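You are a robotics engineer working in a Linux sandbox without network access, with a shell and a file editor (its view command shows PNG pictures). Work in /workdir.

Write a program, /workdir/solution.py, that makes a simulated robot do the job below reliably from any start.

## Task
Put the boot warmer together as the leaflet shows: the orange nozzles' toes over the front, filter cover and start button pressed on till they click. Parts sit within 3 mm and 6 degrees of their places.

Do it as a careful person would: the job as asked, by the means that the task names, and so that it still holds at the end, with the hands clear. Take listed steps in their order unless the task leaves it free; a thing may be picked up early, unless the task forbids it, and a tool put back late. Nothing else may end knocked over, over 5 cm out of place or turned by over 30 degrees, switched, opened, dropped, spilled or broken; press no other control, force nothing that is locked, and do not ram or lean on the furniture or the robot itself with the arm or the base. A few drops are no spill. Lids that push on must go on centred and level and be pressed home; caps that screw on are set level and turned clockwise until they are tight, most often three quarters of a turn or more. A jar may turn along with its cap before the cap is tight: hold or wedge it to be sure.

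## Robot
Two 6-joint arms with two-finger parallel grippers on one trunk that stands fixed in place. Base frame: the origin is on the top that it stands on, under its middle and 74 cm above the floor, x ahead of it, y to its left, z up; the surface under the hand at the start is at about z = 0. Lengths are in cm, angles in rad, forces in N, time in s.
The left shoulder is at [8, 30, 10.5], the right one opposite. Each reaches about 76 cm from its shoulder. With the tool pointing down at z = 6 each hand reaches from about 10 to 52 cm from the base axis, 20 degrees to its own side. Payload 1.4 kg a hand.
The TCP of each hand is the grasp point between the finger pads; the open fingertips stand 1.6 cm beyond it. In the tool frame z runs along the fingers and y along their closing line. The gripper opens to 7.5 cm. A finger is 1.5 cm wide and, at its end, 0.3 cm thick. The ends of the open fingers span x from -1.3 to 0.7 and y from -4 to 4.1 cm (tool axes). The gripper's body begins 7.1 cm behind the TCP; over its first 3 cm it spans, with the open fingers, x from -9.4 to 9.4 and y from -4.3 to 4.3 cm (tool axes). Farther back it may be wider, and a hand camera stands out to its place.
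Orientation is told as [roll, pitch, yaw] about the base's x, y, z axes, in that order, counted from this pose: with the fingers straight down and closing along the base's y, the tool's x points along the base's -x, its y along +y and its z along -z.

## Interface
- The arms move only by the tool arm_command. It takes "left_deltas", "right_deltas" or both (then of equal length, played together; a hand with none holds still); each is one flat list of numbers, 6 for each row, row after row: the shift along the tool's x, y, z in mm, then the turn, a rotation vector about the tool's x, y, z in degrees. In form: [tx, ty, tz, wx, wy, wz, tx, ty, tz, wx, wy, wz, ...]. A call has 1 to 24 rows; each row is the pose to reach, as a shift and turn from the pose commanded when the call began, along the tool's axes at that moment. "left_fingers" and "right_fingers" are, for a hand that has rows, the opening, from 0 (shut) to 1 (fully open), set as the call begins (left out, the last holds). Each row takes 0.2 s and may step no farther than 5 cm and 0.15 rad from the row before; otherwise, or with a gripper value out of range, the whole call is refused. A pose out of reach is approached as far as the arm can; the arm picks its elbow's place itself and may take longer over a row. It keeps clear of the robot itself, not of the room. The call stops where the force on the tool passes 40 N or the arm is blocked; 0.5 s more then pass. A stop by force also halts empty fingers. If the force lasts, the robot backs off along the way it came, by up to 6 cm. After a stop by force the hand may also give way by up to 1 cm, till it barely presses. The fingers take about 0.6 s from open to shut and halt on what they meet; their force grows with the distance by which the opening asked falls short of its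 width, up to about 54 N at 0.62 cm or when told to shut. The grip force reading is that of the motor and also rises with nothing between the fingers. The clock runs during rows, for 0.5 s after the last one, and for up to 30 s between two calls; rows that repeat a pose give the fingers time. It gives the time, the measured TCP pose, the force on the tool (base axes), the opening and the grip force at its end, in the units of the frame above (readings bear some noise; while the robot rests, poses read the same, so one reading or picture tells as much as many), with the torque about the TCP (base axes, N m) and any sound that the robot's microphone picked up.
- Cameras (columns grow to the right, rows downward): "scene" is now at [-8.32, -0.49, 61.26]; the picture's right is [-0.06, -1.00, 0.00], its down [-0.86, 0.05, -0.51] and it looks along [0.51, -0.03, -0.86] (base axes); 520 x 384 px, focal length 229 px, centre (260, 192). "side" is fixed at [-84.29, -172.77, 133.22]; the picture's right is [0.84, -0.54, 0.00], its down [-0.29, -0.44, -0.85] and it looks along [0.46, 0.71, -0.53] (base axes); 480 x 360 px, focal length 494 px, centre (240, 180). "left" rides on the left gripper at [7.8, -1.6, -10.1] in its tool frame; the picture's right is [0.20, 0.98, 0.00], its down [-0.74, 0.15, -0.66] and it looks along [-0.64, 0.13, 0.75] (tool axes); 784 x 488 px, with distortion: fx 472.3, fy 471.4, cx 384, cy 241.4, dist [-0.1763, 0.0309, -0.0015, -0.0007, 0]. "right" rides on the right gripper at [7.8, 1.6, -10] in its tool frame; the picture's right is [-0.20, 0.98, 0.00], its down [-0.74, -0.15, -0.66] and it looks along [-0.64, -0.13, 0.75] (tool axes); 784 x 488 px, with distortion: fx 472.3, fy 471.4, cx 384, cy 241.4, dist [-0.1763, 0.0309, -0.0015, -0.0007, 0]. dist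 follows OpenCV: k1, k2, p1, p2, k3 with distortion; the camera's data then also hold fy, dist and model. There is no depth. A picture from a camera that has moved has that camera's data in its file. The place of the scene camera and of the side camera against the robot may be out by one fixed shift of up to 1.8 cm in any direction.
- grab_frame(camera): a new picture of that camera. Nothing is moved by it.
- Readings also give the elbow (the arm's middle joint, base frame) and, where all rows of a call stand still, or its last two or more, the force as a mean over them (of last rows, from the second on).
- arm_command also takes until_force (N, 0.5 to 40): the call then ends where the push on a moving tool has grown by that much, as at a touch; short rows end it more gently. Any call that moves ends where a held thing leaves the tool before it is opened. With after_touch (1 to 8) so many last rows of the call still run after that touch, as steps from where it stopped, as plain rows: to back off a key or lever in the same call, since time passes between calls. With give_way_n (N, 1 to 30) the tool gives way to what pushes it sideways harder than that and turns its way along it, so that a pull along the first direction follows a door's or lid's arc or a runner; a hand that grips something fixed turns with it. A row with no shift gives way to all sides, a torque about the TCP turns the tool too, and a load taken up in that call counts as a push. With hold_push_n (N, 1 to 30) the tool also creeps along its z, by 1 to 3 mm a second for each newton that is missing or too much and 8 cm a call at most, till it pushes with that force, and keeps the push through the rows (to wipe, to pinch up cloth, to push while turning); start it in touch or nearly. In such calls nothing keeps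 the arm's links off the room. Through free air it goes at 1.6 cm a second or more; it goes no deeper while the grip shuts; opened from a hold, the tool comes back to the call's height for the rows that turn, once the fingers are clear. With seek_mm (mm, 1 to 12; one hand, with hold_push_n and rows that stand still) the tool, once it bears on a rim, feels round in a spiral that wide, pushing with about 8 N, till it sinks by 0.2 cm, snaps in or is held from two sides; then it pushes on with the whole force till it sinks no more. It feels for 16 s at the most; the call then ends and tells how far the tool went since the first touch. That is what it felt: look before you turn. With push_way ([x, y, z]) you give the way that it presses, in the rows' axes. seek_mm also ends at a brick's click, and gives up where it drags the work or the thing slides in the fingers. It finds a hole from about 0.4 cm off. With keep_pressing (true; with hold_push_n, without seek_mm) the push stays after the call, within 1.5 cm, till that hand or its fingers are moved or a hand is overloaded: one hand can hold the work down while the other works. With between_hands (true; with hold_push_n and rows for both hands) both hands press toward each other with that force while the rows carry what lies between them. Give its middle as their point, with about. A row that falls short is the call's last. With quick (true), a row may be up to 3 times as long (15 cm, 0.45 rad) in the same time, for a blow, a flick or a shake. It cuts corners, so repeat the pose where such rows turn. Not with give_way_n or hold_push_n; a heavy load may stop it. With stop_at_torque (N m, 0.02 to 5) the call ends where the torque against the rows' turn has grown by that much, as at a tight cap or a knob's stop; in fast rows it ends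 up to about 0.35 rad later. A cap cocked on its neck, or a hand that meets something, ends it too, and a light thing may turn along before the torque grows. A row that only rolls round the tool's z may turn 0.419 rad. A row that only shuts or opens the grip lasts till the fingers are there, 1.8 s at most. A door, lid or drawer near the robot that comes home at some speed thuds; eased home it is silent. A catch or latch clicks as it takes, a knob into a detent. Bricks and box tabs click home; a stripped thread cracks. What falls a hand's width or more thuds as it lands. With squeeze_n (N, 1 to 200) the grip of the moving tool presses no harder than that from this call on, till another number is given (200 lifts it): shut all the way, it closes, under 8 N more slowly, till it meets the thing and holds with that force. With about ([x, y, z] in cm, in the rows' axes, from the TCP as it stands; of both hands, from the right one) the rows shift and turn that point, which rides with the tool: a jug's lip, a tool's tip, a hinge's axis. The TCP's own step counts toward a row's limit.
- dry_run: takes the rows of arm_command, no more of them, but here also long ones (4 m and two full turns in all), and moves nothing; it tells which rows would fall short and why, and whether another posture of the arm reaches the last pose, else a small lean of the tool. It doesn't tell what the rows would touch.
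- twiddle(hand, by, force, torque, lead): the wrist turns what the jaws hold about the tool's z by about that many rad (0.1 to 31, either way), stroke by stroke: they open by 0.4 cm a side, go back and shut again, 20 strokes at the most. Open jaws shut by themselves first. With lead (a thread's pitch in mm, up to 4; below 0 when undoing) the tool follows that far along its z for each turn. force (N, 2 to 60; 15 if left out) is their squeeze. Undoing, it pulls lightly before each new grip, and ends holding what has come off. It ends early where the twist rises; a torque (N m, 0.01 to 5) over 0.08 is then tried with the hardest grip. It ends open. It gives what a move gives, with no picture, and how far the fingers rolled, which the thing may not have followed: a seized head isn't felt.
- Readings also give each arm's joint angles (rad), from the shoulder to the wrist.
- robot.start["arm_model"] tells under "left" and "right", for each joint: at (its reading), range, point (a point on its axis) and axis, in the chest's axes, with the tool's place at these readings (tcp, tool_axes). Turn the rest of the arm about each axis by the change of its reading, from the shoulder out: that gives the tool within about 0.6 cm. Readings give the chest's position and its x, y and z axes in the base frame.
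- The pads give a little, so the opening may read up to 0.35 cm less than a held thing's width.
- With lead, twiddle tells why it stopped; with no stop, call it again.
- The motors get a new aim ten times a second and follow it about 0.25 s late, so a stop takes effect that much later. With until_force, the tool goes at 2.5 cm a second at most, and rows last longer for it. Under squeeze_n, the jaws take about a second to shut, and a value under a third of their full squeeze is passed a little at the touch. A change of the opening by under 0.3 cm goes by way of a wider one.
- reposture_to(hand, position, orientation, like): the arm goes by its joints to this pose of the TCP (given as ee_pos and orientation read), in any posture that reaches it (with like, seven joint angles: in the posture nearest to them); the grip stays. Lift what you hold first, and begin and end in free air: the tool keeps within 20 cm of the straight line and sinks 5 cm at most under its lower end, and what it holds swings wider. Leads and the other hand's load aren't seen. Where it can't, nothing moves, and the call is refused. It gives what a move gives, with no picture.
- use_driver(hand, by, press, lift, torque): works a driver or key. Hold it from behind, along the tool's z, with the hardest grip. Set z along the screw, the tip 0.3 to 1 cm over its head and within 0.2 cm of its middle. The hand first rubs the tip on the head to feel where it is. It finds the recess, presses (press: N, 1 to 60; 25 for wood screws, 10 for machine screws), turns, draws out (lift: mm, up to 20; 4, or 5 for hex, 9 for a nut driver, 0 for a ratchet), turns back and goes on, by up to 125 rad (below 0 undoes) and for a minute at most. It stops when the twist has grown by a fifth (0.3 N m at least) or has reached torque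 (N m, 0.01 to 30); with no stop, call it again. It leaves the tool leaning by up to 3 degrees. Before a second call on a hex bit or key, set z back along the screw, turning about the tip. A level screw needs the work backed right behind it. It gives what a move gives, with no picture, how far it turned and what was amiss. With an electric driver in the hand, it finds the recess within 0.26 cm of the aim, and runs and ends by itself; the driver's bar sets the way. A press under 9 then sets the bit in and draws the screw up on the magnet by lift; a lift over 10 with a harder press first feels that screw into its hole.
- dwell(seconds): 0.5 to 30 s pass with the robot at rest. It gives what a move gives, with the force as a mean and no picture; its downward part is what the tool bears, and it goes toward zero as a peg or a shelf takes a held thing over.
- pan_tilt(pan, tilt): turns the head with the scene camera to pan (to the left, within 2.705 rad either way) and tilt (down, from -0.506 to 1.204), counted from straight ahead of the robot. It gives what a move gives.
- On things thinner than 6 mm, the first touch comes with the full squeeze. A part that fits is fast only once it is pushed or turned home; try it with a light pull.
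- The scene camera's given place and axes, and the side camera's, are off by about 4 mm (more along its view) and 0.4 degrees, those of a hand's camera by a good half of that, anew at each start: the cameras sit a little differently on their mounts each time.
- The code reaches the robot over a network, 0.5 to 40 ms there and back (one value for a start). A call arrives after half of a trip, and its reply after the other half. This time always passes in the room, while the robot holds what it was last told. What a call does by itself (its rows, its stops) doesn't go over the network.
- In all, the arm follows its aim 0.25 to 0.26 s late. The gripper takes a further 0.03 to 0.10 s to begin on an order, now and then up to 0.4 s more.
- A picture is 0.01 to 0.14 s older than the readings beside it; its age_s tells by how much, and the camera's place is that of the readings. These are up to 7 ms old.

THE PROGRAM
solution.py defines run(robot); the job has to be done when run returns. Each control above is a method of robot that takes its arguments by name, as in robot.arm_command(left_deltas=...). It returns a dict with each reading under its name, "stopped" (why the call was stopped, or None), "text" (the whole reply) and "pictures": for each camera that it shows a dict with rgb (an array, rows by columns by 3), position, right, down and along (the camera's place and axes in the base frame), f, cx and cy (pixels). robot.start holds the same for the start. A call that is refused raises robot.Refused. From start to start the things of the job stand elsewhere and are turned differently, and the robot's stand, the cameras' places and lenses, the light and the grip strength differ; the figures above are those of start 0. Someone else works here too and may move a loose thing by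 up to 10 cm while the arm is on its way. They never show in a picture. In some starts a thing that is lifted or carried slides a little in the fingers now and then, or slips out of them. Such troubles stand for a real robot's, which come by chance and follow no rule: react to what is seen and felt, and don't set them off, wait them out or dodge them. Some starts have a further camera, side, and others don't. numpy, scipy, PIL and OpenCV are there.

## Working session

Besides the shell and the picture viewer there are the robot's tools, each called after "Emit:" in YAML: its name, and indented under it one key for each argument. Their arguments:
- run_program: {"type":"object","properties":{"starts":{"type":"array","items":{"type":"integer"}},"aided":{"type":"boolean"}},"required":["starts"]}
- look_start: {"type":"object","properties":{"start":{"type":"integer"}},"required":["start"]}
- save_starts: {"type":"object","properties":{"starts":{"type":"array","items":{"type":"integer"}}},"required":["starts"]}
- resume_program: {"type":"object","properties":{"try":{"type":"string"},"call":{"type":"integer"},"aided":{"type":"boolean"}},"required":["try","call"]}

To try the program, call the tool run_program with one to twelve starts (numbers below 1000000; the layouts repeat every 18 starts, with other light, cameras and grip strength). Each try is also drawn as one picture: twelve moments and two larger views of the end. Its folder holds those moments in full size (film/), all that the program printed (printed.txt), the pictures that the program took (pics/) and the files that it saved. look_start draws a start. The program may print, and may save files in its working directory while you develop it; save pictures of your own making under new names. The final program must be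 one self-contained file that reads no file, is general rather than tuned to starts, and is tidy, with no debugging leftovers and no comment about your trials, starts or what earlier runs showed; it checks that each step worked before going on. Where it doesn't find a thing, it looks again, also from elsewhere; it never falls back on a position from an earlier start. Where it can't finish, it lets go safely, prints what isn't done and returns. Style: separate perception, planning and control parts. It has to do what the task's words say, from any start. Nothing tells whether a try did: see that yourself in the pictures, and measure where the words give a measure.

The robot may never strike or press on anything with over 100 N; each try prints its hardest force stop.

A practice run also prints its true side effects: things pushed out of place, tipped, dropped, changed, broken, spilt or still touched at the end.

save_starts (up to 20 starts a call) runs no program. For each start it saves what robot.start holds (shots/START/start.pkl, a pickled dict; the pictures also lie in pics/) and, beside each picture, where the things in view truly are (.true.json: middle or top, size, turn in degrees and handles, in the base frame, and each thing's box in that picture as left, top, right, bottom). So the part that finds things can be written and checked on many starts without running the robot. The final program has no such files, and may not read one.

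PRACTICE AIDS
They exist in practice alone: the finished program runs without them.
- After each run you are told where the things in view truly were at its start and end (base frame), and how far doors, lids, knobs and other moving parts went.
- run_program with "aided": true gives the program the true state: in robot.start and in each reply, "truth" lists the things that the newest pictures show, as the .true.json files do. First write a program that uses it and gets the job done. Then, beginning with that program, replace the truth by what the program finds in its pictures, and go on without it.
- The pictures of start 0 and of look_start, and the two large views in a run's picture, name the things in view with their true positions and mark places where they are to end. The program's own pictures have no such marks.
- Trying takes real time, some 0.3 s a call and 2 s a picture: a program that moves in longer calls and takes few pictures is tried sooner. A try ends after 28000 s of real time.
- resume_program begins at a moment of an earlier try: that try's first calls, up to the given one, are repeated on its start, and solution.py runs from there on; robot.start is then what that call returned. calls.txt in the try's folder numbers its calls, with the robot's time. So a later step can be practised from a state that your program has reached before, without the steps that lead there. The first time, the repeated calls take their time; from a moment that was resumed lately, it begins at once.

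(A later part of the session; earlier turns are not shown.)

```bash
cd /workdir && cat src/10_geometry.py src/20_models.py
```

```text
"""Assembles the boot warmer in the order of its leaflet.

The file has five parts: geometry and kinematics, models of the parts, perception
(edge matching feeding one Kalman filter over the parts' poses and the arms' errors),
planning (grasps, free paths) and control (guarded moves, the job itself).
Lengths are in cm and angles in rad; a pose is a 4 x 4 matrix in the base frame.
"""
import itertools
import re
from dataclasses import dataclass, field, replace

import cv2
import numpy as np
from scipy.spatial import ConvexHull
from scipy.spatial.distance import cdist
from scipy.spatial.transform import Rotation
import sys; sys.path.insert(0, '/workdir/dev'); import dbg  #dbg

# ======================================================================================
# Geometry and kinematics
# ======================================================================================

UP = np.array([0.0, 0.0, 1.0])
FINGERS_DOWN = np.diag([-1.0, 1.0, -1.0])
DEG = np.pi / 180


def pose(rotation=np.eye(3), position=(0.0, 0.0, 0.0)):
    """Pose, or stack of poses, from rotation and position."""
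    rotation, position = np.asarray(rotation), np.asarray(position)
    out = np.zeros(np.broadcast_shapes(rotation.shape[:-2], position.shape[:-1]) + (4, 4))
    out[..., :3, :3], out[..., :3, 3], out[..., 3, 3] = rotation, position, 1.0
    return out


def shift(x=0.0, y=0.0, z=0.0):
    return pose(position=(x, y, z))


def turn(axis, angle):
    """Pose, or stack of poses, turned about the x, y or z axis."""
    i, j = {"x": (1, 2), "y": (2, 0), "z": (0, 1)}[axis]
    out = np.tile(np.eye(4), np.shape(angle) + (1, 1))
    out[..., i, i] = out[..., j, j] = np.cos(angle)
    out[..., j, i], out[..., i, j] = np.sin(angle), -np.sin(angle)
    return out


def inverse(frame):
    back = np.swapaxes(frame[..., :3, :3], -1, -2)
    return pose(back, -(back @ frame[..., :3, 3:])[..., 0])


def carry(frame, points):
    """Points given in a frame (or in each of a stack of frames), in the frame's parent."""
    moved = points @ np.swapaxes(frame[..., :3, :3], -1, -2)
    return moved + (frame[:3, 3] if frame.ndim == 2 else frame[..., None, :3, 3])


def from_twist(twist):
    """Pose from a shift and a rotation vector."""
    return pose(Rotation.from_rotvec(twist[..., 3:]).as_matrix(), twist[..., :3])


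def to_twist(frame):
    return np.concatenate([frame[..., :3, 3], Rotation.from_matrix(frame[..., :3, :3]).as_rotvec()], -1)


def adjoint(frame):
    """Matrix that takes a small twist in a frame to the same twist in its parent."""
    rotation = frame[:3, :3]
    return np.block([[rotation, np.cross(frame[:3, 3], rotation.T).T], [np.zeros((3, 3)), rotation]])


def between(start, end, fractions):
    """Poses on the straight line from start to end."""
    return start @ from_twist(np.outer(fractions, to_twist(inverse(start) @ end)))


def norm(vectors):
    return np.linalg.norm(vectors, axis=-1)


def unit(vectors):
    return vectors / np.maximum(norm(vectors), 1e-9)[..., None]


def lean_of(frame):
    """Angle between a frame's z axis and its parent's."""
    return np.arccos(np.clip(frame[..., 2, 2], -1, 1))


def yaw_of(frame):
    return np.arctan2(frame[1, 0] - frame[0, 1], frame[0, 0] + frame[1, 1])


def hand_pose(azimuth, tilt):
    """Tool at the origin whose fingers lean from straight down toward the azimuth."""
    return turn("z", azimuth) @ turn("y", -np.asarray(tilt)) @ pose(FINGERS_DOWN)


class Kinematics:
    """One arm as its motors read it: pan, shoulder, elbow, wrist pitch, wrist yaw, roll."""

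    SHOULDER_OUT, UPPER_ARM, FOREARM, WRIST, HAND, TCP_OFFSET = 2.0, 26.40, 25.22, 7.39, 16.63, 4.40
    ELBOW_ZERO = -0.2402
    JOINTS = [0, 1, 3, 4, 5, 6]

    def __init__(self, model, chest):
        self.origin = np.array([*model["point"][0][:2], model["point"][1][2]]) + chest
        self.sense = np.sign(model["axis"][0][2])
        self.low, self.high = np.array(model["range"])[self.JOINTS].T

    def links(self, q):
        """Frames of the upper arm, forearm, wrist link and tool; z runs along each link."""
        pan = pose(position=self.origin) @ turn("z", self.sense * q[..., 0])
        upper = pan @ shift(x=self.SHOULDER_OUT) @ turn("y", q[..., 1])
        fore = upper @ shift(z=self.UPPER_ARM) @ turn("y", q[..., 2] + self.ELBOW_ZERO)
        wrist = fore @ shift(z=self.FOREARM) @ turn("y", q[..., 3] - self.ELBOW_ZERO)
        tool = (wrist @ shift(z=self.WRIST) @ turn("x", self.sense * (q[..., 4] - np.pi / 2))
                @ turn("z", self.sense * q[..., 5]) @ shift(self.TCP_OFFSET, 0, self.HAND))
        return upper, fore, wrist, tool

    def tool(self, q):
        return self.links(q)[3]

    def joints(self, tool):
        """Joint angles for tool poses, elbow up; NaN where the arm is too short."""
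        axes = tool[..., :3, :3]
        wrist = tool[..., :3, 3] - axes @ [self.TCP_OFFSET, 0, self.HAND] - self.origin
        pan = np.arctan2(wrist[..., 1], wrist[..., 0])
        local = turn("z", -pan)[..., :3, :3] @ axes
        side = -np.arcsin(np.clip(local[..., 1, 2], -1, 1))
        pitch = np.arctan2(local[..., 0, 2], local[..., 2, 2]) % (2 * np.pi)
        roll = np.arctan2(local[..., 1, 0], local[..., 1, 1])
        out = norm(wrist[..., :2]) - self.SHOULDER_OUT - self.WRIST * np.sin(pitch)
        rise = wrist[..., 2] - self.WRIST * np.cos(pitch)
        a, b = self.UPPER_ARM, self.FOREARM
        cos_bend = (out ** 2 + rise ** 2 - a * a - b * b) / (2 * a * b)
        bend = np.arccos(np.where(np.abs(cos_bend) < 1, cos_bend, np.nan))
        shoulder = np.arctan2(out, rise) - np.arctan2(b * np.sin(bend), a + b * np.cos(bend))
        elbow = bend - self.ELBOW_ZERO
        return np.stack([self.sense * pan, shoulder, elbow, pitch - shoulder - elbow,
                         np.pi / 2 + self.sense * side, self.sense * roll], -1)

    def slack(self, q):
        """How far joint angles are from any limit and from a stretched elbow."""
        margin = np.minimum(q - self.low, self.high - q).min(-1)
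        return np.nan_to_num(np.minimum(margin, q[..., 2] + self.ELBOW_ZERO - 0.25), nan=-1.0)

    def gravity_torque(self, q):
        """Approximate torque of the arm's weight on each joint, in N m."""
        upper = q[..., 1]
        fore = upper + q[..., 2] + self.ELBOW_ZERO
        pitch = upper + q[..., 2] + q[..., 3]
        side = q[..., 4] - np.pi / 2
        wrist = (0.82 + 0.43 * np.cos(side)) * np.sin(pitch)
        elbow = wrist + 4.6 * np.sin(fore)
        return np.stack([0 * side, elbow + 7.6 * np.sin(upper), elbow, wrist,
                         0.43 * np.sin(side) * np.cos(pitch), 0 * side], -1)


# ======================================================================================
# Models of the parts and of the robot
# ======================================================================================

def ring(radius, z, x=0.0, y=0.0, corners=40):
    angle = np.arange(corners) * 2 * np.pi / corners
    return np.c_[x + radius * np.cos(angle), y + radius * np.sin(angle), np.full(corners, z)]


def lathe(profile, x=0.0, y=0.0, corners=40):
    return np.vstack([ring(radius, z, x, y, corners) for radius, z in profile])


def box(xs, ys, zs):
    return np.array(list(itertools.product(xs, ys, zs)), float)


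def rounded(points, radius):
    """Corners of the hull of balls about the points."""
    around, rise = np.meshgrid((np.arange(12) + 0.5) * np.pi / 6, (np.arange(6) - 2.5) * np.pi / 6)
    ball = np.stack([np.cos(around) * np.cos(rise), np.sin(around) * np.cos(rise), np.sin(rise)], -1)
    return (points[:, None] + radius * ball.reshape(-1, 3) / np.cos(np.pi / 12) ** 2).reshape(-1, 3)


def rectangle(xs, ys, z):
    """Loop that runs counter-clockwise seen from above."""
    return np.array([(xs[0], ys[0], z), (xs[1], ys[0], z), (xs[1], ys[1], z), (xs[0], ys[1], z)])


def spread(starts, ends, gap):
    """Evenly spaced samples on line segments: segment index, point and step."""
    counts = np.maximum(1, np.round(norm(ends - starts) / gap)).astype(int)
    index = np.repeat(np.arange(len(starts)), counts)
    rank = np.arange(len(index)) - np.repeat(np.cumsum(counts) - counts, counts) + 0.5
    steps = ((ends - starts) / counts[:, None])[index]
    return index, starts[index] + steps * rank[:, None], steps


def thin_out(points, cell):
    return points[np.unique(np.round(points / cell), axis=0, return_index=True)[1]]


@dataclass
class Piece:
    """Convex piece of a shape; the corners of a sharp one show as edges in pictures."""
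    corners: np.ndarray
    sharp: bool = False
    is_round: bool = False


@dataclass
class Mark:
    """Closed line on a piece: the rim of a hole or a printed figure.

    shade is 1 if the side to the left of the line is darker, -1 if lighter, 0 if unknown.
    width is that of the figure, which a picture has to resolve.
    """
    loop: np.ndarray
    normal: np.ndarray
    piece: int = 0
    shade: int = 1
    width: float = np.inf


class Shape:
    """Convex pieces with marks on them, sampled along every edge that can show in a picture."""

    def __init__(self, pieces, marks=(), gap=0.3):
        self.pieces, self.planes, rows = pieces, [], []
        for number, piece in enumerate(pieces):
            hull = ConvexHull(piece.corners)
            normals = hull.equations[:, :3]
            self.planes.append(np.unique(hull.equations.round(4), axis=0))
            face, corner = np.nonzero(hull.neighbors > np.arange(len(normals))[:, None])
            other = hull.neighbors[face, corner]
            flatness = (normals[face] * normals[other]).sum(1)
            ends = [piece.corners[hull.simplices[face, (corner + k) % 3]] for k in (1, 2)]
            edge, points, steps = spread(*ends, gap)
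            row = (points, steps, normals[face][edge], normals[other][edge], (flatness[edge] < 0.5) & piece.sharp,
                   np.full(len(edge), number), np.zeros(len(edge)), np.full(len(edge), np.inf))
            rows.append([column[flatness[edge] < 0.99999] for column in row])
        for mark in marks:
            edge, points, steps = spread(mark.loop, np.roll(mark.loop, -1, 0), gap)
            normals = np.broadcast_to(mark.normal, mark.loop.shape)[edge]
            rows.append((points, steps, normals, normals, np.ones(len(edge), bool),
                         *(np.full(len(edge), value) for value in (mark.piece, mark.shade, mark.width))))
        (self.points, self.steps, self.normal_a, self.normal_b, self.drawn, self.piece_of,
         self.shade, self.width) = (np.concatenate(column) for column in zip(*rows))
        bounds = np.array([(piece.corners.min(0), piece.corners.max(0)) for piece in pieces])
        self.centres, self.halves = bounds.mean(1), (bounds[:, 1] - bounds[:, 0]) / 2
        self.low, self.high = bounds[:, 0].min(0), bounds[:, 1].max(0)
        self.middle, self.radius = (self.low + self.high) / 2, norm(self.high - self.low) / 2
        self.skin = thin_out(self.points, max(0.7, self.radius / 4))
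        self.templates = {}

    def outline(self, eye, finest):
        """Indices of the samples that the eye sees as silhouette or as drawn edges no finer than that."""
        rays = unit(eye - self.points)
        a, b = (rays * self.normal_a).sum(1), (rays * self.normal_b).sum(1)
        facing = np.maximum(a, b)
        drawn = self.drawn & (facing > 0.12) & (self.width * np.maximum(facing, 0.12) > finest)
        shown = np.nonzero(((a > 0) != (b > 0)) | drawn)[0]
        return shown[~self.hides(eye, self.points[shown], own_piece=self.piece_of[shown])]

    def hides(self, eye, points, grow=-0.03, own_piece=None):
        """Which points the shape, grown by a margin, hides from the eye."""
        rays = points - eye
        hidden = np.zeros(len(points), bool)
        for number, (planes, centre, half) in enumerate(zip(self.planes, self.centres, self.halves)):
            along = np.clip(rays @ (centre - eye) / (rays * rays).sum(1), 0, 1)
            near = (norm(eye + rays * along[:, None] - centre) < norm(half) + abs(grow)) & ~hidden
            if own_piece is not None:
                near &= own_piece != number
            if near.any():
                slope = rays[near] @ planes[:, :3].T
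                cut = (grow - planes[:, :3] @ eye - planes[:, 3]) / np.where(np.abs(slope) < 1e-9, 1e-9, slope)
                enters = np.where(slope < 0, cut, 0).max(1, initial=0)
                hidden[near] = enters < np.where(slope >= 0, cut, 1).min(1, initial=1)
        return hidden

    def template(self, sector, level, count=48):
        """Evenly spread samples of the outline seen from a direction given in steps of 10 degrees."""
        if (sector, level) not in self.templates:
            around, rise = sector * 10 * DEG, level * 10 * DEG
            way = np.array([np.cos(around) * np.cos(rise), np.sin(around) * np.cos(rise), np.sin(rise)])
            shown = self.outline(self.middle + 60 * way, finest=0.5)
            length = np.cumsum(norm(np.cross(self.steps[shown], way)))
            self.templates[sector, level] = shown[np.searchsorted(length, (np.arange(count) + 0.5) / count * length[-1])]
        return self.templates[sector, level]

    def distance(self, points):
        """Signed distance of points from the pieces; if anything, it is told too short."""
        nearest = np.full(points.shape[:-1], np.inf)
        for piece, planes, centre, half in zip(self.pieces, self.planes, self.centres, self.halves):
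            offset = np.abs(points - centre)
            beyond = offset - half
            if piece.is_round:
                beyond = np.stack([norm(offset[..., :2]) - half[0], beyond[..., 2]], -1)
            distance = norm(np.maximum(beyond, 0)) + np.minimum(beyond.max(-1), 0)
            if len(planes) < 12:
                distance = np.maximum(distance, (points @ planes[:, :3].T + planes[:, 3]).max(-1))
            nearest = np.minimum(nearest, distance)
        return nearest

    def box_distance(self, points):
        """Signed distance of points from the box that encloses the whole shape."""
        beyond = np.abs(points - self.middle) - (self.high - self.low) / 2
        return norm(np.maximum(beyond, 0)) + np.minimum(beyond.max(-1), 0)


def mouth(radius, x=0.0, shade=1):
    """Rim of a hole in a thing's underside."""
    return Mark(ring(radius, 0, x)[::-1], -UP, shade=shade)


def turned_piece(profile, x=0.0, y=0.0, sharp=False):
    return Piece(lathe(profile, x, y), sharp, is_round=True)


TABLE = (-3, 66), (-72, 72)
DECK, PAN_FLOOR, BLOCK_TOP, SPIGOT_TOP, PEG_TOP, NECK = 5.0, 0.4, 6.8, 7.2, 5.9, 1.8
GREY_LENGTH, BLACK_LENGTH, SOCKET = 10.3, 7.3, 1.75
SPIGOTS = [(x, 4.2) for x in (-10.8, -3.6, 3.6, 10.8)]
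FILTER_WELL, CEDAR_WELL, BLOCK, PEG = (-9.1, -4.8), (-4.7, -4.8), (-7.0, -4.8), (9.5, -5.0)


def base_shape():
    """The warmer's base; its front, with the wells and the button's peg, faces -y."""
    housing = rounded(box((-14.35, 14.35), (-8.35, 8.35), (0.35, DECK - 0.65)), 0.63)
    pieces = [Piece(housing), Piece(box((-11.5, -2.5), (-7.0, -2.6), (DECK, BLOCK_TOP)), sharp=True),
              turned_piece([(0.4, DECK), (0.4, PEG_TOP)], *PEG, sharp=True)]
    marks = [Mark(ring(1.68, BLOCK_TOP, *FILTER_WELL), UP, 1), Mark(ring(1.28, BLOCK_TOP, *CEDAR_WELL), UP, 1)]
    for x, y in SPIGOTS:
        marks.append(Mark(ring(1.28, SPIGOT_TOP, x, y), UP, len(pieces)))
        pieces.append(turned_piece([(1.62, DECK), (1.62, SPIGOT_TOP - 0.6), (1.33, SPIGOT_TOP)], x, y))
    return Shape(pieces, marks)


def pan_shape():
    length, width, wall, height = 14.0, 2.8, 0.25, 1.56
    boxes = [box((-length, length), (-width, width), (0, PAN_FLOOR))]
    for side in (1, -1):
        boxes.append(box((-length, length), (side * width, side * (width - wall)), (0, height)))
        boxes.append(box((side * length, side * (length - wall)), (-width, width), (0, height)))
    holes = [Mark(ring(1.73, PAN_FLOOR, x), UP, shade=0) for x, _ in SPIGOTS]
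    return Shape([Piece(corners) for corners in boxes], holes + [mouth(1.73, x, shade=0) for x, _ in SPIGOTS])


def tube_shape(length):
    neck = [(1.63, length - NECK), (1.63, length - 0.45), (1.31, length)]
    return Shape([turned_piece([(1.985, 0), (1.985, length - NECK)]), turned_piece(neck)],
                 [Mark(ring(1.29, length), UP, 1), mouth(SOCKET)])


def teal_shape():
    profile = np.array([(1.98, 0), (1.98, 3.2), (1.39, 6.0), (0.98, 6.67), (0.7, 6.8)])
    stripes = []
    for z, shade in itertools.product((3.7, 4.4, 5.1), (1, -1)):
        z -= 0.09 * shade
        loop = ring(np.interp(z, profile[:, 1], profile[:, 0]), z)
        stripes.append(Mark(loop, unit(loop * [1, 1, 0]) + 0.2 * UP, shade=shade, width=0.18))
    return Shape([turned_piece(profile)], stripes + [mouth(SOCKET)])


def orange_shape():
    """The boot nozzle; its toe points along -y."""
    side = [(1.97, 2.87), (1.93, 5.55), (1.39, 6.13), (-1.23, 6.32), (-4.46, 5.48), (-4.52, 4.25), (-1.98, 2.87)]
    head = np.array([(x, y, z) for y, z in side for x in (-1.76, 1.76)])
    return Shape([turned_piece([(1.985, 0), (1.985, 2.9)]), Piece(head)], [mouth(SOCKET)])


def button_shape():
    profile = [(1.35, 0), (1.4, 0.05), (1.4, 1.38), (1.33, 1.57), (1.22, 1.66), (1.07, 1.69)]
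    return Shape([turned_piece(profile)], [mouth(0.5)], gap=0.2)


def cover_shape():
    slots = [Mark(rectangle((x - 0.15, x + 0.15), (-1.75, 1.75), 3.8), UP, width=0.3)
             for x in 0.9 * np.arange(-4, 5)]
    rim = Mark(rectangle((-4.6, 4.6), (-2.3, 2.3), 0)[::-1], -UP, shade=0)
    return Shape([Piece(box((-4.93, 4.93), (-2.635, 2.635), (0, 3.78)), sharp=True)], slots + [rim])


def finger_shape(side):
    """Finger with its pad in the plane y = 0 of the tool, lying toward side * y."""
    knee = [(0.65, 0.74, -1.18), (0.65, 0, -1.18), (-2.95, 0.07, -1.18), (-2.95, 0.5, -1.18)]
    tip = [(0.62, 0, 1.52), (0.62, 0.28, 1.52), (-0.61, 0, 1.48), (-0.61, 0.15, 1.48)]
    root = [(0.6, 2.35, -4.9), (0.65, 2.4, -6.3), (0.65, 0.3, -6.3), (-7.7, 0.4, -6.5), (-7.7, 1.0, -6.5),
            (-1.5, 2.4, -6.5)]
    rack = box((-7.0, 0.8), (-3.9 if side < 0 else 0.0, 2.3), (-8.0, -6.4 if side < 0 else -7.0))
    return Shape([Piece(np.array(corners) * [1, side, 1]) for corners in (tip + knee, knee + root, rack)], gap=0.2)


def leaflet_shape():
    """The leaflet's board, which leans back from its foot toward +x."""
    board = carry(turn("y", 35 * DEG), box((0, 0.2), (-21.7, 21.7), (0, 30.7)))
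    return Shape([Piece(board)], gap=0.6)


@dataclass
class Grip:
    """Way to hold a thing, in its frame: the pads close across the azimuth, on one of the anchors."""
    azimuth: float
    width: float
    anchors: list
    depth: float = 0.0  # how far beyond the TCP the anchor lies
    spares: list = field(default_factory=list)  # further anchors, for a thing that lies astray


@dataclass(eq=False)
class Kind:
    """A kind of thing.

    symmetry: turns about z that leave it the same (0 for any turn).
    colour: its red/green and blue/green log ratios and its brightness, against the table.
    falls: the directions in its frame that can point down once it has fallen over.
    """
    name: str
    shape: Shape
    count: int
    symmetry: int
    colour: tuple
    grips: list = field(default_factory=list)
    falls: list = field(default_factory=list)
    reversible: bool = False  # the same upside down

    def turns(self, step=15 * DEG):
        """The poses, relative to its own, in which it looks the same."""
        count = self.symmetry or round(2 * np.pi / step)
        return turn("z", np.arange(count) * 2 * np.pi / count)

    def equivalents(self):
        """Its turns, and those upside down if it is reversible."""
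        flips = [np.eye(4)] + [shift(z=self.shape.high[2]) @ turn("x", np.pi)] * self.reversible
        return np.concatenate([flip @ self.turns() for flip in flips])

    def rests(self, propped=False):
        """The poses in which it can lie with its middle over the origin, upright first; propped, it may also lean."""
        corners = np.vstack([piece.corners for piece in self.shape.pieces])
        leans = [(np.sin(lean * DEG), 0, -np.cos(lean * DEG)) for lean in (30, 60, 120) if propped]
        rests = [shift(*-self.shape.middle[:2])]
        for down in unit(np.array(self.falls + leans, float).reshape(-1, 3)):
            axis = np.cross(down, -UP) if down[2] < 0.999 else np.array([1.0, 0.0, 0.0])
            lying = from_twist(np.r_[0, 0, 0, unit(axis) * np.arccos(-down[2])])
            rests.append(shift(*-carry(lying, self.shape.middle)[:2], -carry(lying, corners)[:, 2].min()) @ lying)
        return rests


def round_grip(radius, heights, depth=0.0, spares=()):
    return [Grip(0.0, 2 * radius, [(0, 0, z) for z in heights], depth, [(0, 0, z) for z in spares])]


def plug_shape(radius, height):
    return Shape([turned_piece([(radius, 0), (radius, height)], sharp=True)], gap=0.2)


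SIDE, FLANK = (1, 0, 0), (0, 1, 0)
BASE = Kind("base", base_shape(), 1, 1, (-0.04, 0.06, -0.71))
LEAFLET = Kind("leaflet", leaflet_shape(), 1, 1, (0.03, -0.05, -0.05))
PAN = Kind("drip pan", pan_shape(), 1, 2, (-0.27, 0.40, -0.58),
           [Grip(0.0, 5.6, [(x, 0, 0.95) for x in (0, 1.5, -1.5, 3, -3)], 1.0, [(x, 0, 1.3) for x in np.linspace(-6, 6, 13)])],
           [UP, FLANK])
CEDAR = Kind("cedar cartridge", plug_shape(1.19, 3.16), 1, 0, (0.31, -0.28, -0.72),
             round_grip(1.2, (2.45, 1.6), 1.0), [SIDE], reversible=True)
FILTER = Kind("air filter", plug_shape(1.585, 3.16), 1, 0, (0.0, 0.0, 0.2),
              round_grip(1.6, (2.45, 1.6), 1.0), [SIDE], reversible=True)
BUTTON = Kind("start button", button_shape(), 1, 0, (0.97, -0.07, -0.88), round_grip(1.4, (0.95,), 1.0), [SIDE, UP])
COVER = Kind("filter cover", cover_shape(), 1, 2, (-0.03, 0.04, -0.25),
             [Grip(0.0, 5.28, [(0, 0, 2.3)], 0.0, [(x, 0, 3.2) for x in (-3, 0, 3)])], [UP, FLANK, SIDE])
GREY = Kind("grey tube", tube_shape(GREY_LENGTH), 4, 0, (-0.03, 0.02, -0.68),
            round_grip(1.985, (6.3, 4.5), spares=(2.0, 3.2, 7.5)), [SIDE, UP])
BLACK = Kind("black tube", tube_shape(BLACK_LENGTH), 2, 0, (0.0, -0.01, -1.44),
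             round_grip(1.985, (3.5,), spares=(1.5, 4.6)), [SIDE, UP])
TEAL = Kind("teal nozzle", teal_shape(), 2, 0, (-0.61, 0.05, -0.92),
            round_grip(1.98, (2.2,), spares=(1.1,)), [SIDE, (0.98, 0, 0.21)])
ORANGE = Kind("orange nozzle", orange_shape(), 2, 1, (0.5, -0.5, -0.48),
              [Grip(side * np.pi / 2, 3.52, [(0, -0.3, 4.9)], 0.5) for side in (1, -1)]
              + [Grip(azimuth, 6.47, [(0, -1.27, 4.9)], 0.3) for azimuth in (0, np.pi)],
              [(1, -0.05, 0), (-1, -0.05, 0), FLANK, (0, 0.08, 1), (0, -0.25, 0.97), (0, -0.86, -0.51)])
KINDS = [BASE, LEAFLET, PAN, ORANGE, TEAL, BUTTON, CEDAR, COVER, FILTER, GREY, BLACK]


@dataclass(eq=False)
class Slot:
    """Place of a part, with its seat in the base's frame."""
    kind: Kind
    seat: np.ndarray
    depth: float         # how far the part sinks once it has met its counterpart
    below: "Slot" = None
    drop: float = 0.4    # how far above its seat it is let go
    hurdle: float = 0.0  # how far something that it has to clear stands above its counterpart
    clicks: bool = False
    part: "Body" = None

    @property
    def done(self):
        return self.part is not None and (self.part.latched or not self.clicks)


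def leaflet_steps():
    """The leaflet's steps after the first, each with the slots that it fills in any order."""
    def on_top(kind, below):
        return Slot(kind, below.seat @ shift(z=below.kind.shape.high[2] - NECK), NECK, below)

    pan = Slot(PAN, shift(0, SPIGOTS[0][1], DECK), SPIGOT_TOP - DECK, drop=0.0)
    tubes = [Slot(GREY, shift(x, y, DECK + PAN_FLOOR), SPIGOT_TOP - DECK - PAN_FLOOR, pan) for x, y in SPIGOTS]
    risers = [on_top(BLACK, tube) for tube in (tubes[0], tubes[3])]
    return [[pan],
            [Slot(kind, shift(*well, DECK), BLOCK_TOP - DECK) for kind, well in ((CEDAR, CEDAR_WELL), (FILTER, FILTER_WELL))],
            [Slot(BUTTON, shift(*PEG, DECK), PEG_TOP - DECK, drop=0.2, clicks=True),
             Slot(COVER, shift(*BLOCK, DECK), BLOCK_TOP - DECK, drop=0.3, hurdle=1.4, clicks=True)],
            tubes,
            [on_top(TEAL, tube) for tube in tubes[1:3]],
            risers,
            [on_top(ORANGE, riser) for riser in risers]]


def balls_along(start, end, radius):
    """Rows of (x, y, z, radius) that cover a rod."""
    count = int(np.ceil(norm(np.subtract(end, start)) / (0.8 * radius))) + 1
    return np.c_[np.linspace(start, end, count), np.full(count, radius)]


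PLATE = Shape([Piece(box((-3.6, 3.4), (-10, 10), (0, 0.2)))], gap=0.6)  # under each arm's column
FINGERS = {side: finger_shape(side) for side in (1, -1)}
FINGER_BRACE = np.vstack([np.linspace((-3.0, y, -1.2), (-8.6, y, -4.9), 8) for y in (0.2, 1.3)])  # room to leave behind a finger
FINGER_SKINS = {side: np.vstack([thin_out(shape.points[shape.piece_of < 2], 0.8), FINGER_BRACE * [1, side, 1]])
                for side, shape in FINGERS.items()}
FINGER_TIP = np.array([(x, 0.0, 1.52) for x in (-0.61, 0.62)])
FULL_OPENING = 7.5
SHOULDER_BALLS = np.vstack([balls_along((0, y, 0), (0, y, 5.5), 3.5) for y in (-1.4, 1.4)])
LINK_BALLS = [
    np.vstack([SHOULDER_BALLS, balls_along((0, 0, 9), (0, 0, 19), 4.0), balls_along((0, 0, 20), (0, 0, 26.4), 5.6)]),
    balls_along((-6, 0, 2), (0, 0, 25.2), 4.4),
    balls_along((-4.5, 0, 5.5), (1, 0, 4), 4.2),
    np.vstack([balls_along((-4.4, 0, -17), (-4.4, 0, -10.2), 3.5)]
              + [balls_along((x, -3.4, -8.6), (x, 3.4, -8.6), 1.8) for x in (-8.0, -5.4, -2.8, -0.2)]
              + [balls_along((1, 0, -10.5), (6, 0, -11), 1.7)])]
CAMERA_RADIUS = 2.3
POLE_BALLS = np.vstack([[(0, 0, 0, 7.0)], balls_along((0, 0, 5), (-2, 0, 12), 4.2),
                        balls_along((-2, 0, 12), (-15, 0, 45), 2.8), balls_along((-15, 0, 45), (-15, 0, 62), 2.8)])
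```

```bash
cd /workdir && sed -n 1,470p src/30_perception.py
```

```text
# ======================================================================================
# Perception
# ======================================================================================

def spreads(shifts, degrees):
    """Covariance of a twist from the standard deviations of its shifts and turns."""
    return np.diag(np.r_[np.broadcast_to(shifts, 3), np.broadcast_to(degrees, 3) * DEG] ** 2)


def reframe(covariance, frame):
    """Covariance of a twist in a frame, as that of the same twist in the frame's parent."""
    return adjoint(frame) @ covariance @ adjoint(frame).T


class Picture:
    """A camera's picture with its lens; points are given in the camera's frame."""

    GAMMA = 1.4  # blur is even in this power of the pixel values, so edges lie where they seem to

    def __init__(self, data):
        self.rgb = data["rgb"].astype(np.float32)
        self.size = np.array(self.rgb.shape[1::-1])
        self.focal = np.array([data["f"], data.get("fy", data["f"])])
        self.centre = np.array([data["cx"], data["cy"]])
        self.lens = np.array(data.get("dist", np.zeros(5)))
        axes = np.array([data["right"], data["down"], data["along"]]).T
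        self.stated_pose = pose(Rotation.from_matrix(axes).as_matrix(), data["position"])
        self.smooth = cv2.GaussianBlur((self.rgb / 255) ** self.GAMMA, (0, 0), 0.7)
        self.edge_maps = {}

    def project(self, points):
        """Pixels of points; those behind or far beside the camera fall outside the picture."""
        depth = np.maximum(points[..., 2], 1e-3)
        x, y = points[..., 0] / depth, points[..., 1] / depth
        if self.lens.any():
            k1, k2, p1, p2, k3 = self.lens
            r = np.minimum(x * x + y * y, 2.0)
            gain = 1 + r * (k1 + r * (k2 + r * k3))
            x, y = x * gain + 2 * p1 * x * y + p2 * (r + 2 * x * x), y * gain + 2 * p2 * x * y + p1 * (r + 2 * y * y)
        return np.stack([x, y], -1) * self.focal + self.centre

    def trace(self, points, steps):
        """Pixels of edge samples, the edges' normals there and the samples' lengths in pixels."""
        pixels = self.project(points)
        along = (self.project(points + 0.05 * steps) - pixels) / 0.05
        return pixels, unit(along)[..., ::-1] * [-1, 1], norm(along)

    def contains(self, pixels, border=3):
        return ((pixels > border) & (pixels < self.size - 1 - border)).all(-1)

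    def cells(self, pixels):
        """Row and column indices of pixels, kept within the picture."""
        whole = np.clip(pixels + 0.5, 0, self.size - 1).astype(int)
        return whole[..., 1], whole[..., 0]

    def edge_map(self, blur):
        """How clearly an edge runs through each pixel, for eight directions of its normal."""
        if not self.edge_maps:
            image = cv2.GaussianBlur(np.log(self.rgb + 40), (0, 0), 1.1)
            dx, dy = cv2.Sobel(image, -1, 1, 0, scale=1 / 8), cv2.Sobel(image, -1, 0, 1, scale=1 / 8)
            channel = np.argmax(dx * dx + dy * dy, 2)[..., None]
            dx, dy = np.take_along_axis(dx, channel, 2), np.take_along_axis(dy, channel, 2)
            power = dx * dx + dy * dy + 1e-12
            angles = np.arange(8, dtype=np.float32) * np.pi / 8
            aligned = (dx * np.cos(angles) + dy * np.sin(angles)) ** 2 / power
            aligned = aligned * aligned * aligned
            sharp = aligned * aligned * power / (power + 0.02 ** 2)
            self.edge_maps[0] = sharp - 0.7 * sharp.mean(2, keepdims=True)
        if blur not in self.edge_maps:
            self.edge_maps[blur] = cv2.GaussianBlur(self.edge_maps[0], (0, 0), blur) * max(blur, 1.5)
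        return self.edge_maps[blur]

    def edginess(self, pixels, normals, blur):
        direction = np.round(np.arctan2(normals[..., 1], normals[..., 0]) * 8 / np.pi).astype(int) % 8
        return self.edge_map(blur)[(*self.cells(pixels), direction)] * self.contains(pixels, 0)

    def nearest_edges(self, pixels, normals, shades, sigma):
        """Offset along each normal to the likeliest edge, and that edge's contrast."""
        reach = np.ceil(2.5 * sigma + 1)
        offsets = np.arange(-reach - 1.5, reach + 1.6, 0.5)
        lines = pixels[:, None] + normals[:, None] * offsets[:, None]
        profile = 0
        for aside in (-1.5, 0, 1.5):
            grid = (lines + aside * normals[:, None, ::-1] * [1, -1]).astype(np.float32)
            profile = profile + cv2.remap(self.smooth, grid, None, cv2.INTER_LINEAR, borderMode=cv2.BORDER_REPLICATE) / 3
        change = profile[:, 2:] - profile[:, :-2]
        slope = norm(change)
        before, here, after = slope[:, :-2], slope[:, 1:-1], slope[:, 2:]
        peak = (here > before) & (here >= after) & (change[:, 1:-1].sum(2) * shades[:, None] >= 0)
        places = offsets[2:-2] + 0.25 * (before - after) / np.minimum(before - 2 * here + after, -1e-9) * peak
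        logs = np.log(profile ** (1 / self.GAMMA) * 255 + 40)
        contrast = norm(logs[:, 3:-1] - logs[:, 1:-3]) / np.sqrt(3) * peak
        best = np.arange(len(pixels)), np.argmax(edge_weight(places, contrast, sigma), 1)
        return places[best], contrast[best]


def edge_weight(offset, contrast, sigma):
    clear = contrast ** 2 / (contrast ** 2 + 0.02 ** 2) * np.sqrt(np.minimum(contrast / 0.12, 1))
    return clear * np.exp(-0.5 * (offset / sigma) ** 2)


class Filter:
    """Error-state Kalman filter; each owner of a block of the state applies its own corrections."""

    def __init__(self):
        self.covariance = np.zeros((0, 0))
        self.owners = []

    def __len__(self):
        return len(self.covariance)

    def enrol(self, owner, size):
        block = slice(len(self), len(self) + size)
        self.covariance = np.pad(self.covariance, (0, size))
        self.owners.append((owner, block))
        return block

    def stir(self, block, noise, keep=1.0):
        """Keeps that share of a block's error and adds fresh noise to it."""
        self.covariance[block] *= keep
        self.covariance[:, block] *= keep
        self.covariance[block, block] += noise

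    def sensitivity(self, thing, observer):
        """How the thing's pose as the observer has it (a twist in its own frame) follows the state."""
        return adjoint(inverse(thing.pose())) @ (thing.jacobian() - observer.jacobian())

    def uncertainty(self, thing, observer):
        sensitivity = self.sensitivity(thing, observer)
        return sensitivity @ self.covariance @ sensitivity.T

    def fuse(self, thing, observer, match, floor):
        """Takes in a match of the thing in the observer's picture, trusting it no more than the floor."""
        soften = np.linalg.inv(np.eye(6) + match.information @ floor)
        information, pull = soften @ match.information, soften @ match.pull
        applied = np.zeros(len(self))
        for _ in range(3):
            sensitivity = self.sensitivity(thing, observer)
            gap = to_twist(inverse(thing.pose()) @ observer.pose() @ match.pose) + sensitivity @ applied
            link = self.covariance @ sensitivity.T
            gain = link @ np.linalg.inv(np.eye(6) + information @ sensitivity @ link)
            step = gain @ (information @ gap + pull) - applied
            for owner, block in self.owners:
                owner.correct(step[block])
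            applied += step
        self.covariance -= gain @ information @ link.T
        self.covariance = (self.covariance + self.covariance.T) / 2


class Hand:
    """Where an arm truly is: its readings, corrected by its estimated errors."""

    OFFSET, SAG, STAND, PLAY = (slice(6 * i, 6 * i + 6) for i in range(4))
    PLAY_NOISE = np.diag(np.array([0.13, 0.13, 0.16, 0.22, 0.28, 0.22]) * DEG) ** 2

    def __init__(self, name, start, estimator):
        self.name, self.estimator = name, estimator
        self.kinematics = Kinematics(start["arm_model"][name], np.array(start["chest position"]))
        self.errors = np.zeros(24)
        self.errors[self.SAG] = np.array([0, 0.07, 0.15, 0.45, 1.0, 0]) * DEG
        self.block = estimator.enrol(self, 24)
        self.read_pose = self.pose_in(start)
        self.q = self.kinematics.joints(self.read_pose)
        self.opening, self.held = FULL_OPENING, None
        self.barred = []  # joint readings that the robot would not take
        estimator.stir(self.block, self.first_covariance())
        self.camera = HandCamera(self, inverse(self.read_pose) @ Picture(start["pictures"][name]).stated_pose)

    def first_covariance(self):
        """The joints may be far out, but together they leave the fingertips near their readings."""
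        sigmas = np.r_[np.full(6, 3.0 * DEG), np.array([0, 0.05, 0.1, 0.3, 0.8, 0]) * DEG,
                       np.full(3, 1.5), np.full(3, 0.7 * DEG), np.sqrt(np.diag(self.PLAY_NOISE))]
        covariance = np.diag(sigmas ** 2)
        x, y, _ = self.kinematics.origin
        for azimuth, distance in itertools.product((-0.8, 0.0, 0.8), (25, 42)):
            spot = shift(x + distance * np.cos(azimuth), y + distance * np.sin(azimuth), 8)
            rates = self.rates(self.kinematics.joints(spot @ hand_pose(azimuth, 0.3)))
            rates = (adjoint(inverse(spot)) @ rates)[:3]
            link = covariance @ rates.T
            covariance -= link @ np.linalg.solve(rates @ link + 2.5 ** 2 * np.eye(3), link.T)
        return covariance

    def doubt(self):
        """Opens the estimate of its errors to revision."""
        self.estimator.stir(self.block, 0.15 * self.first_covariance())

    def pose_in(self, reading):
        rotation = Rotation.from_euler("xyz", reading[self.name + "_orientation"]).as_matrix()
        return pose(rotation @ FINGERS_DOWN, reading[self.name + "_ee_pos"])

    def update(self, read_pose):
        """Takes a new reading; the farther the arm has moved, the more its play has changed."""
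        q = self.kinematics.joints(read_pose)
        travel = np.abs(q - self.q).max()
        if travel > 0.003:
            keep = 0.85 * np.exp(-travel / 0.4)
            self.errors[self.PLAY] *= keep
            self.estimator.stir(slice(self.block.stop - 6, self.block.stop), (1 - keep ** 2) * self.PLAY_NOISE, keep)
        self.read_pose, self.q = read_pose, q

    def bend(self, q, errors):
        return errors[..., self.OFFSET] + errors[..., self.PLAY] + errors[..., self.SAG] * self.kinematics.gravity_torque(q)

    def stand(self, errors):
        return shift(*self.kinematics.origin) @ from_twist(errors[..., self.STAND]) @ shift(*-self.kinematics.origin)

    def links(self, q, errors=None):
        """True frames of the links at these joint readings; the error of the stand spares the upper arm."""
        errors = self.errors if errors is None else errors
        upper, *others = self.kinematics.links(q + self.bend(q, errors))
        return [upper] + [self.stand(errors) @ link for link in others]

    def joints(self, tool):
        """Joint readings at which the tool truly has these poses."""
        true = self.kinematics.joints(inverse(self.stand(self.errors)) @ tool)
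        return true - self.bend(true - self.bend(true, self.errors), self.errors)

    def pose(self):
        return self.links(self.q)[3]

    def rates(self, q):
        changed = self.links(q, self.errors + 1e-5 * np.eye(24))[3]
        return to_twist(changed @ inverse(self.links(q)[3])).T / 1e-5

    def jacobian(self):
        jacobian = np.zeros((6, len(self.estimator)))
        jacobian[:, self.block] = self.rates(self.q)
        return jacobian

    def correct(self, step):
        self.errors += step

    def balls(self, q):
        """Centres of the balls that cover the arm and its camera, and their radii."""
        links = self.links(q)
        centres = [carry(link, balls[:, :3]) for link, balls in zip(links, LINK_BALLS)]
        centres.append(carry(links[3], self.camera.local[None, :3, 3]))
        return np.concatenate(centres, -2), np.r_[np.vstack(LINK_BALLS)[:, 3], CAMERA_RADIUS]

    def fist(self, q):
        """Centre and radius of a ball that covers the fingers."""
        return carry(self.links(q)[3], np.array([[-1.5, 0, -3.0]])), np.array([5.5])

    def column(self):
        """Balls that cover the arm's fixed column."""
        x, y, _ = self.kinematics.origin
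        return balls_along((x, y, 1.5), (x, y, 7), 4.0)

    def foot(self):
        """Balls that cover the room which the robot keeps free round the column and its plate."""
        x, y, _ = self.kinematics.origin
        return np.vstack([self.column(), balls_along((x, y - 8, 3), (x, y + 8, 3), 4.0)])

    def fingers(self):
        return [Finger(self, side) for side in FINGERS]


class Frame:
    """Something with an uncertain pose in its parent (in the room, if it has none)."""

    def __init__(self, estimator):
        self.estimator, self.block = estimator, estimator.enrol(self, 6)
        self.parent, self.local = None, np.eye(4)

    def attach(self, parent, local, covariance):
        self.parent, self.local = parent, local
        self.estimator.stir(self.block, covariance, keep=0.0)

    def loosen(self, covariance):
        self.estimator.stir(self.block, covariance)

    def pose(self):
        return self.local if self.parent is None else self.parent.pose() @ self.local

    def jacobian(self):
        jacobian = np.zeros((6, len(self.estimator))) if self.parent is None else self.parent.jacobian()
        jacobian[:, self.block] += adjoint(self.pose())
        return jacobian

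    def correct(self, step):
        self.local = self.local @ from_twist(step)


class HandCamera(Frame):
    def __init__(self, hand, mount):
        super().__init__(hand.estimator)
        self.name, self.mount = hand.name, mount
        self.attach(hand, mount, spreads(0.2, 0.25))

    def take(self, picture):
        self.parent.update(picture.stated_pose @ inverse(self.mount))


class SceneCamera(Frame):
    """The head's camera: off by a fixed shift in the room and by a twist on its mount."""

    def __init__(self, estimator):
        super().__init__(estimator)
        self.name, self.stated = "scene", np.eye(4)
        self.attach(Frame(estimator), np.eye(4), spreads((0.35, 0.35, 0.6), 0.4))
        self.parent.loosen(spreads(0.8, 0.0))

    def take(self, picture):
        self.local = picture.stated_pose @ inverse(self.stated) @ self.local
        self.stated = picture.stated_pose


class Finger:
    """A finger in view, which tells how the hand's camera sits."""

    def __init__(self, hand, side):
        self.hand, self.shape, self.local = hand, FINGERS[side], shift(y=side * hand.opening / 2)

    def pose(self):
        return self.hand.pose() @ self.local

    def jacobian(self):
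        return self.hand.jacobian()


class Plate(Frame):
    """The plate under an arm: a landmark that ties what the cameras see to the robot's own frame."""

    def __init__(self, hand):
        super().__init__(hand.estimator)
        self.shape = PLATE
        self.attach(None, shift(*hand.kinematics.origin[:2]), spreads(0.1, 0.3))


class Body(Frame):
    """A thing on the table, in a hand or in its place on the base."""

    def __init__(self, kind, estimator):
        super().__init__(estimator)
        self.kind, self.shape = kind, kind.shape
        self.lost = self.doubted = self.seated = self.latched = False

    @property
    def located(self):
        """Whether neither it nor the base that carries it is lost."""
        return not self.lost and not (isinstance(self.parent, Body) and self.parent.lost)

    def set_down(self, placed, distance, degrees):
        """Puts it on the table, uncertain by that much along the table."""
        self.attach(None, placed, spreads(0.02, 0.15))
        self.loosen(self.sliding(distance, degrees))
        self.lost = self.seated = self.latched = False

    def pin(self, base, seat):
        """Takes it to sit on a seat in the base's frame, where it has little play but to turn."""
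        yaw = yaw_of(inverse(base.pose() @ seat) @ self.pose())
        keyed = self.kind.symmetry == 2
        self.attach(base, seat @ turn("z", np.pi * np.round(yaw / np.pi) if keyed else yaw),
                    spreads((0.05, 0.05, 0.06), (0.2, 0.2, 0.4 if keyed else 4)))
        self.lost, self.seated = False, True

    def sliding(self, distance, degrees):
        """Covariance of a slide along the table."""
        return reframe(spreads((distance, distance, 0), (0, 0, degrees)), pose(self.pose()[:3, :3].T))

    def slack(self):
        """Covariance of how it may move unseen: in the fingers, on the base or along the table."""
        if isinstance(self.parent, Hand):
            return reframe(spreads((0.5, 0.05, 0.5), (0.5, 6, 0.5)), inverse(self.local))
        if self.parent is not None or lean_of(self.pose()) > 0.1:
            return reframe(spreads(0.5, 5), shift(*self.shape.middle))
        return self.sliding(1.0, min(8, 50 / self.shape.radius))

    def middle(self):
        return carry(self.pose(), self.shape.middle)


@dataclass
class Match:
    """A shape fitted to a picture's edges."""
    pose: np.ndarray         # in the camera's frame
    information: np.ndarray  # what the edges tell of a twist of that pose
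    pull: np.ndarray         # the information times the twist that the edges alone ask for
    support: float           # share of the outline in view that lies on edges
    shown: float             # share of the outline that is in view


@dataclass
class Find:
    """Something in a picture that may be a missing thing."""
    kind: Kind
    merit: float
    pose: np.ndarray   # in the room
    match: Match
    base: Body = None  # given if it lies on that rather than on the table

    def middle(self):
        return carry(self.pose, self.kind.shape.middle)


class Sight:
    """A picture together with what may hide things in it."""

    def __init__(self, picture, camera, world):
        self.picture, self.camera, self.world = picture, camera, world
        self.random = np.random.default_rng(0)
        self.robot_depth = self.draw_robot()
        self.colours = None

    def draw_robot(self):
        """Depth image of the robot, but for the gripper that carries this camera."""
        balls = [POLE_BALLS]
        for hand in self.world.hands:
            balls.append(hand.column())
            if hand.camera is not self.camera:
                balls.append(np.column_stack(hand.balls(hand.q)))
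        balls = np.vstack(balls)
        centres = carry(inverse(self.camera.pose()), balls[:, :3])
        depth = np.full(self.picture.size[::-1], np.inf, np.float32)
        for centre, radius in sorted(zip(centres, balls[:, 3] + 0.5), key=lambda ball: -ball[0][2]):
            if centre[2] > 1.2 * radius:
                corners = self.picture.project(rounded(centre[None], radius))
                cv2.fillConvexPoly(depth, cv2.convexHull(np.clip(corners, -4000, 4000).astype(np.int32)), centre[2])
        return depth

    def screens(self, thing):
        """Shapes that may hide the thing, each with the camera's pose in its frame and a margin."""
        eye = self.camera.pose()
        screens = [(body.shape, inverse(body.pose()) @ eye, -0.1) for body in self.world.bodies
                   if body is not thing and body.located and (thing is None or body.parent is not thing)]
        for hand in self.world.hands:
            own = hand.camera is self.camera
            margin = 0.2 if thing is not None and thing is hand.held else 0.3 if own else 0.6
            screens += [(finger.shape, inverse(finger.pose()) @ eye, margin) for finger in hand.fingers()
                        if not (isinstance(thing, Finger) and thing.shape is finger.shape and own)]
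        return screens

    def in_view(self, points, screens):
        pixels = self.picture.project(points)
        shown = self.picture.contains(pixels) & (points[:, 2] < self.robot_depth[self.picture.cells(pixels)])
        way = unit(points.mean(0))
        cone = np.arccos(np.clip(unit(points) @ way, -1, 1)).max()
        for shape, eye, margin in screens:
            centre = carry(inverse(eye), shape.middle)
            width = np.arcsin((shape.radius + 1) / norm(centre)) if shape.radius + 1 < norm(centre) else np.pi
            if shown.any() and np.arccos(np.clip(unit(centre) @ way, -1, 1)) < cone + width:
                shown[shown] = ~shape.hides(eye[:3, 3], carry(eye, points[shown]), margin)
        return shown

    def shows(self, points):
        """Which points of the room are in view."""
        return self.in_view(carry(inverse(self.camera.pose()), points), self.screens(None))

    def outline(self, shape, placed, screens):
        """Indices of a shape's edge samples that are in view, and their share of its whole outline."""
        eye = inverse(placed)[:3, 3]
        samples = shape.outline(eye, finest=2.6 * norm(eye - shape.middle) / self.picture.focal[0])
        if len(samples) == 0:
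            return samples, 0.0
        if shape is BASE.shape:
            screens = screens + [(body.shape, inverse(placed @ body.local), -0.1) for body in self.world.on_base()]
        shown = self.in_view(carry(placed, shape.points[samples]), screens)
        return samples[shown], shown.mean()

    def trace(self, shape, placed, samples):
        return self.picture.trace(carry(placed, shape.points[samples]), shape.steps[samples] @ placed[:3, :3].T)

    def pixel_rates(self, shape, placed, samples, normals):
        """How far the samples move along their normals with a twist of the shape."""
        points = shape.points[samples]
        moved = self.picture.project(carry(placed, points + 1e-3 * np.eye(4, 3)[:, None]))
        rates = ((moved[:3] - moved[3]) * normals).sum(-1).T / 1e-3
        return np.c_[rates, np.cross(points, rates)]
```

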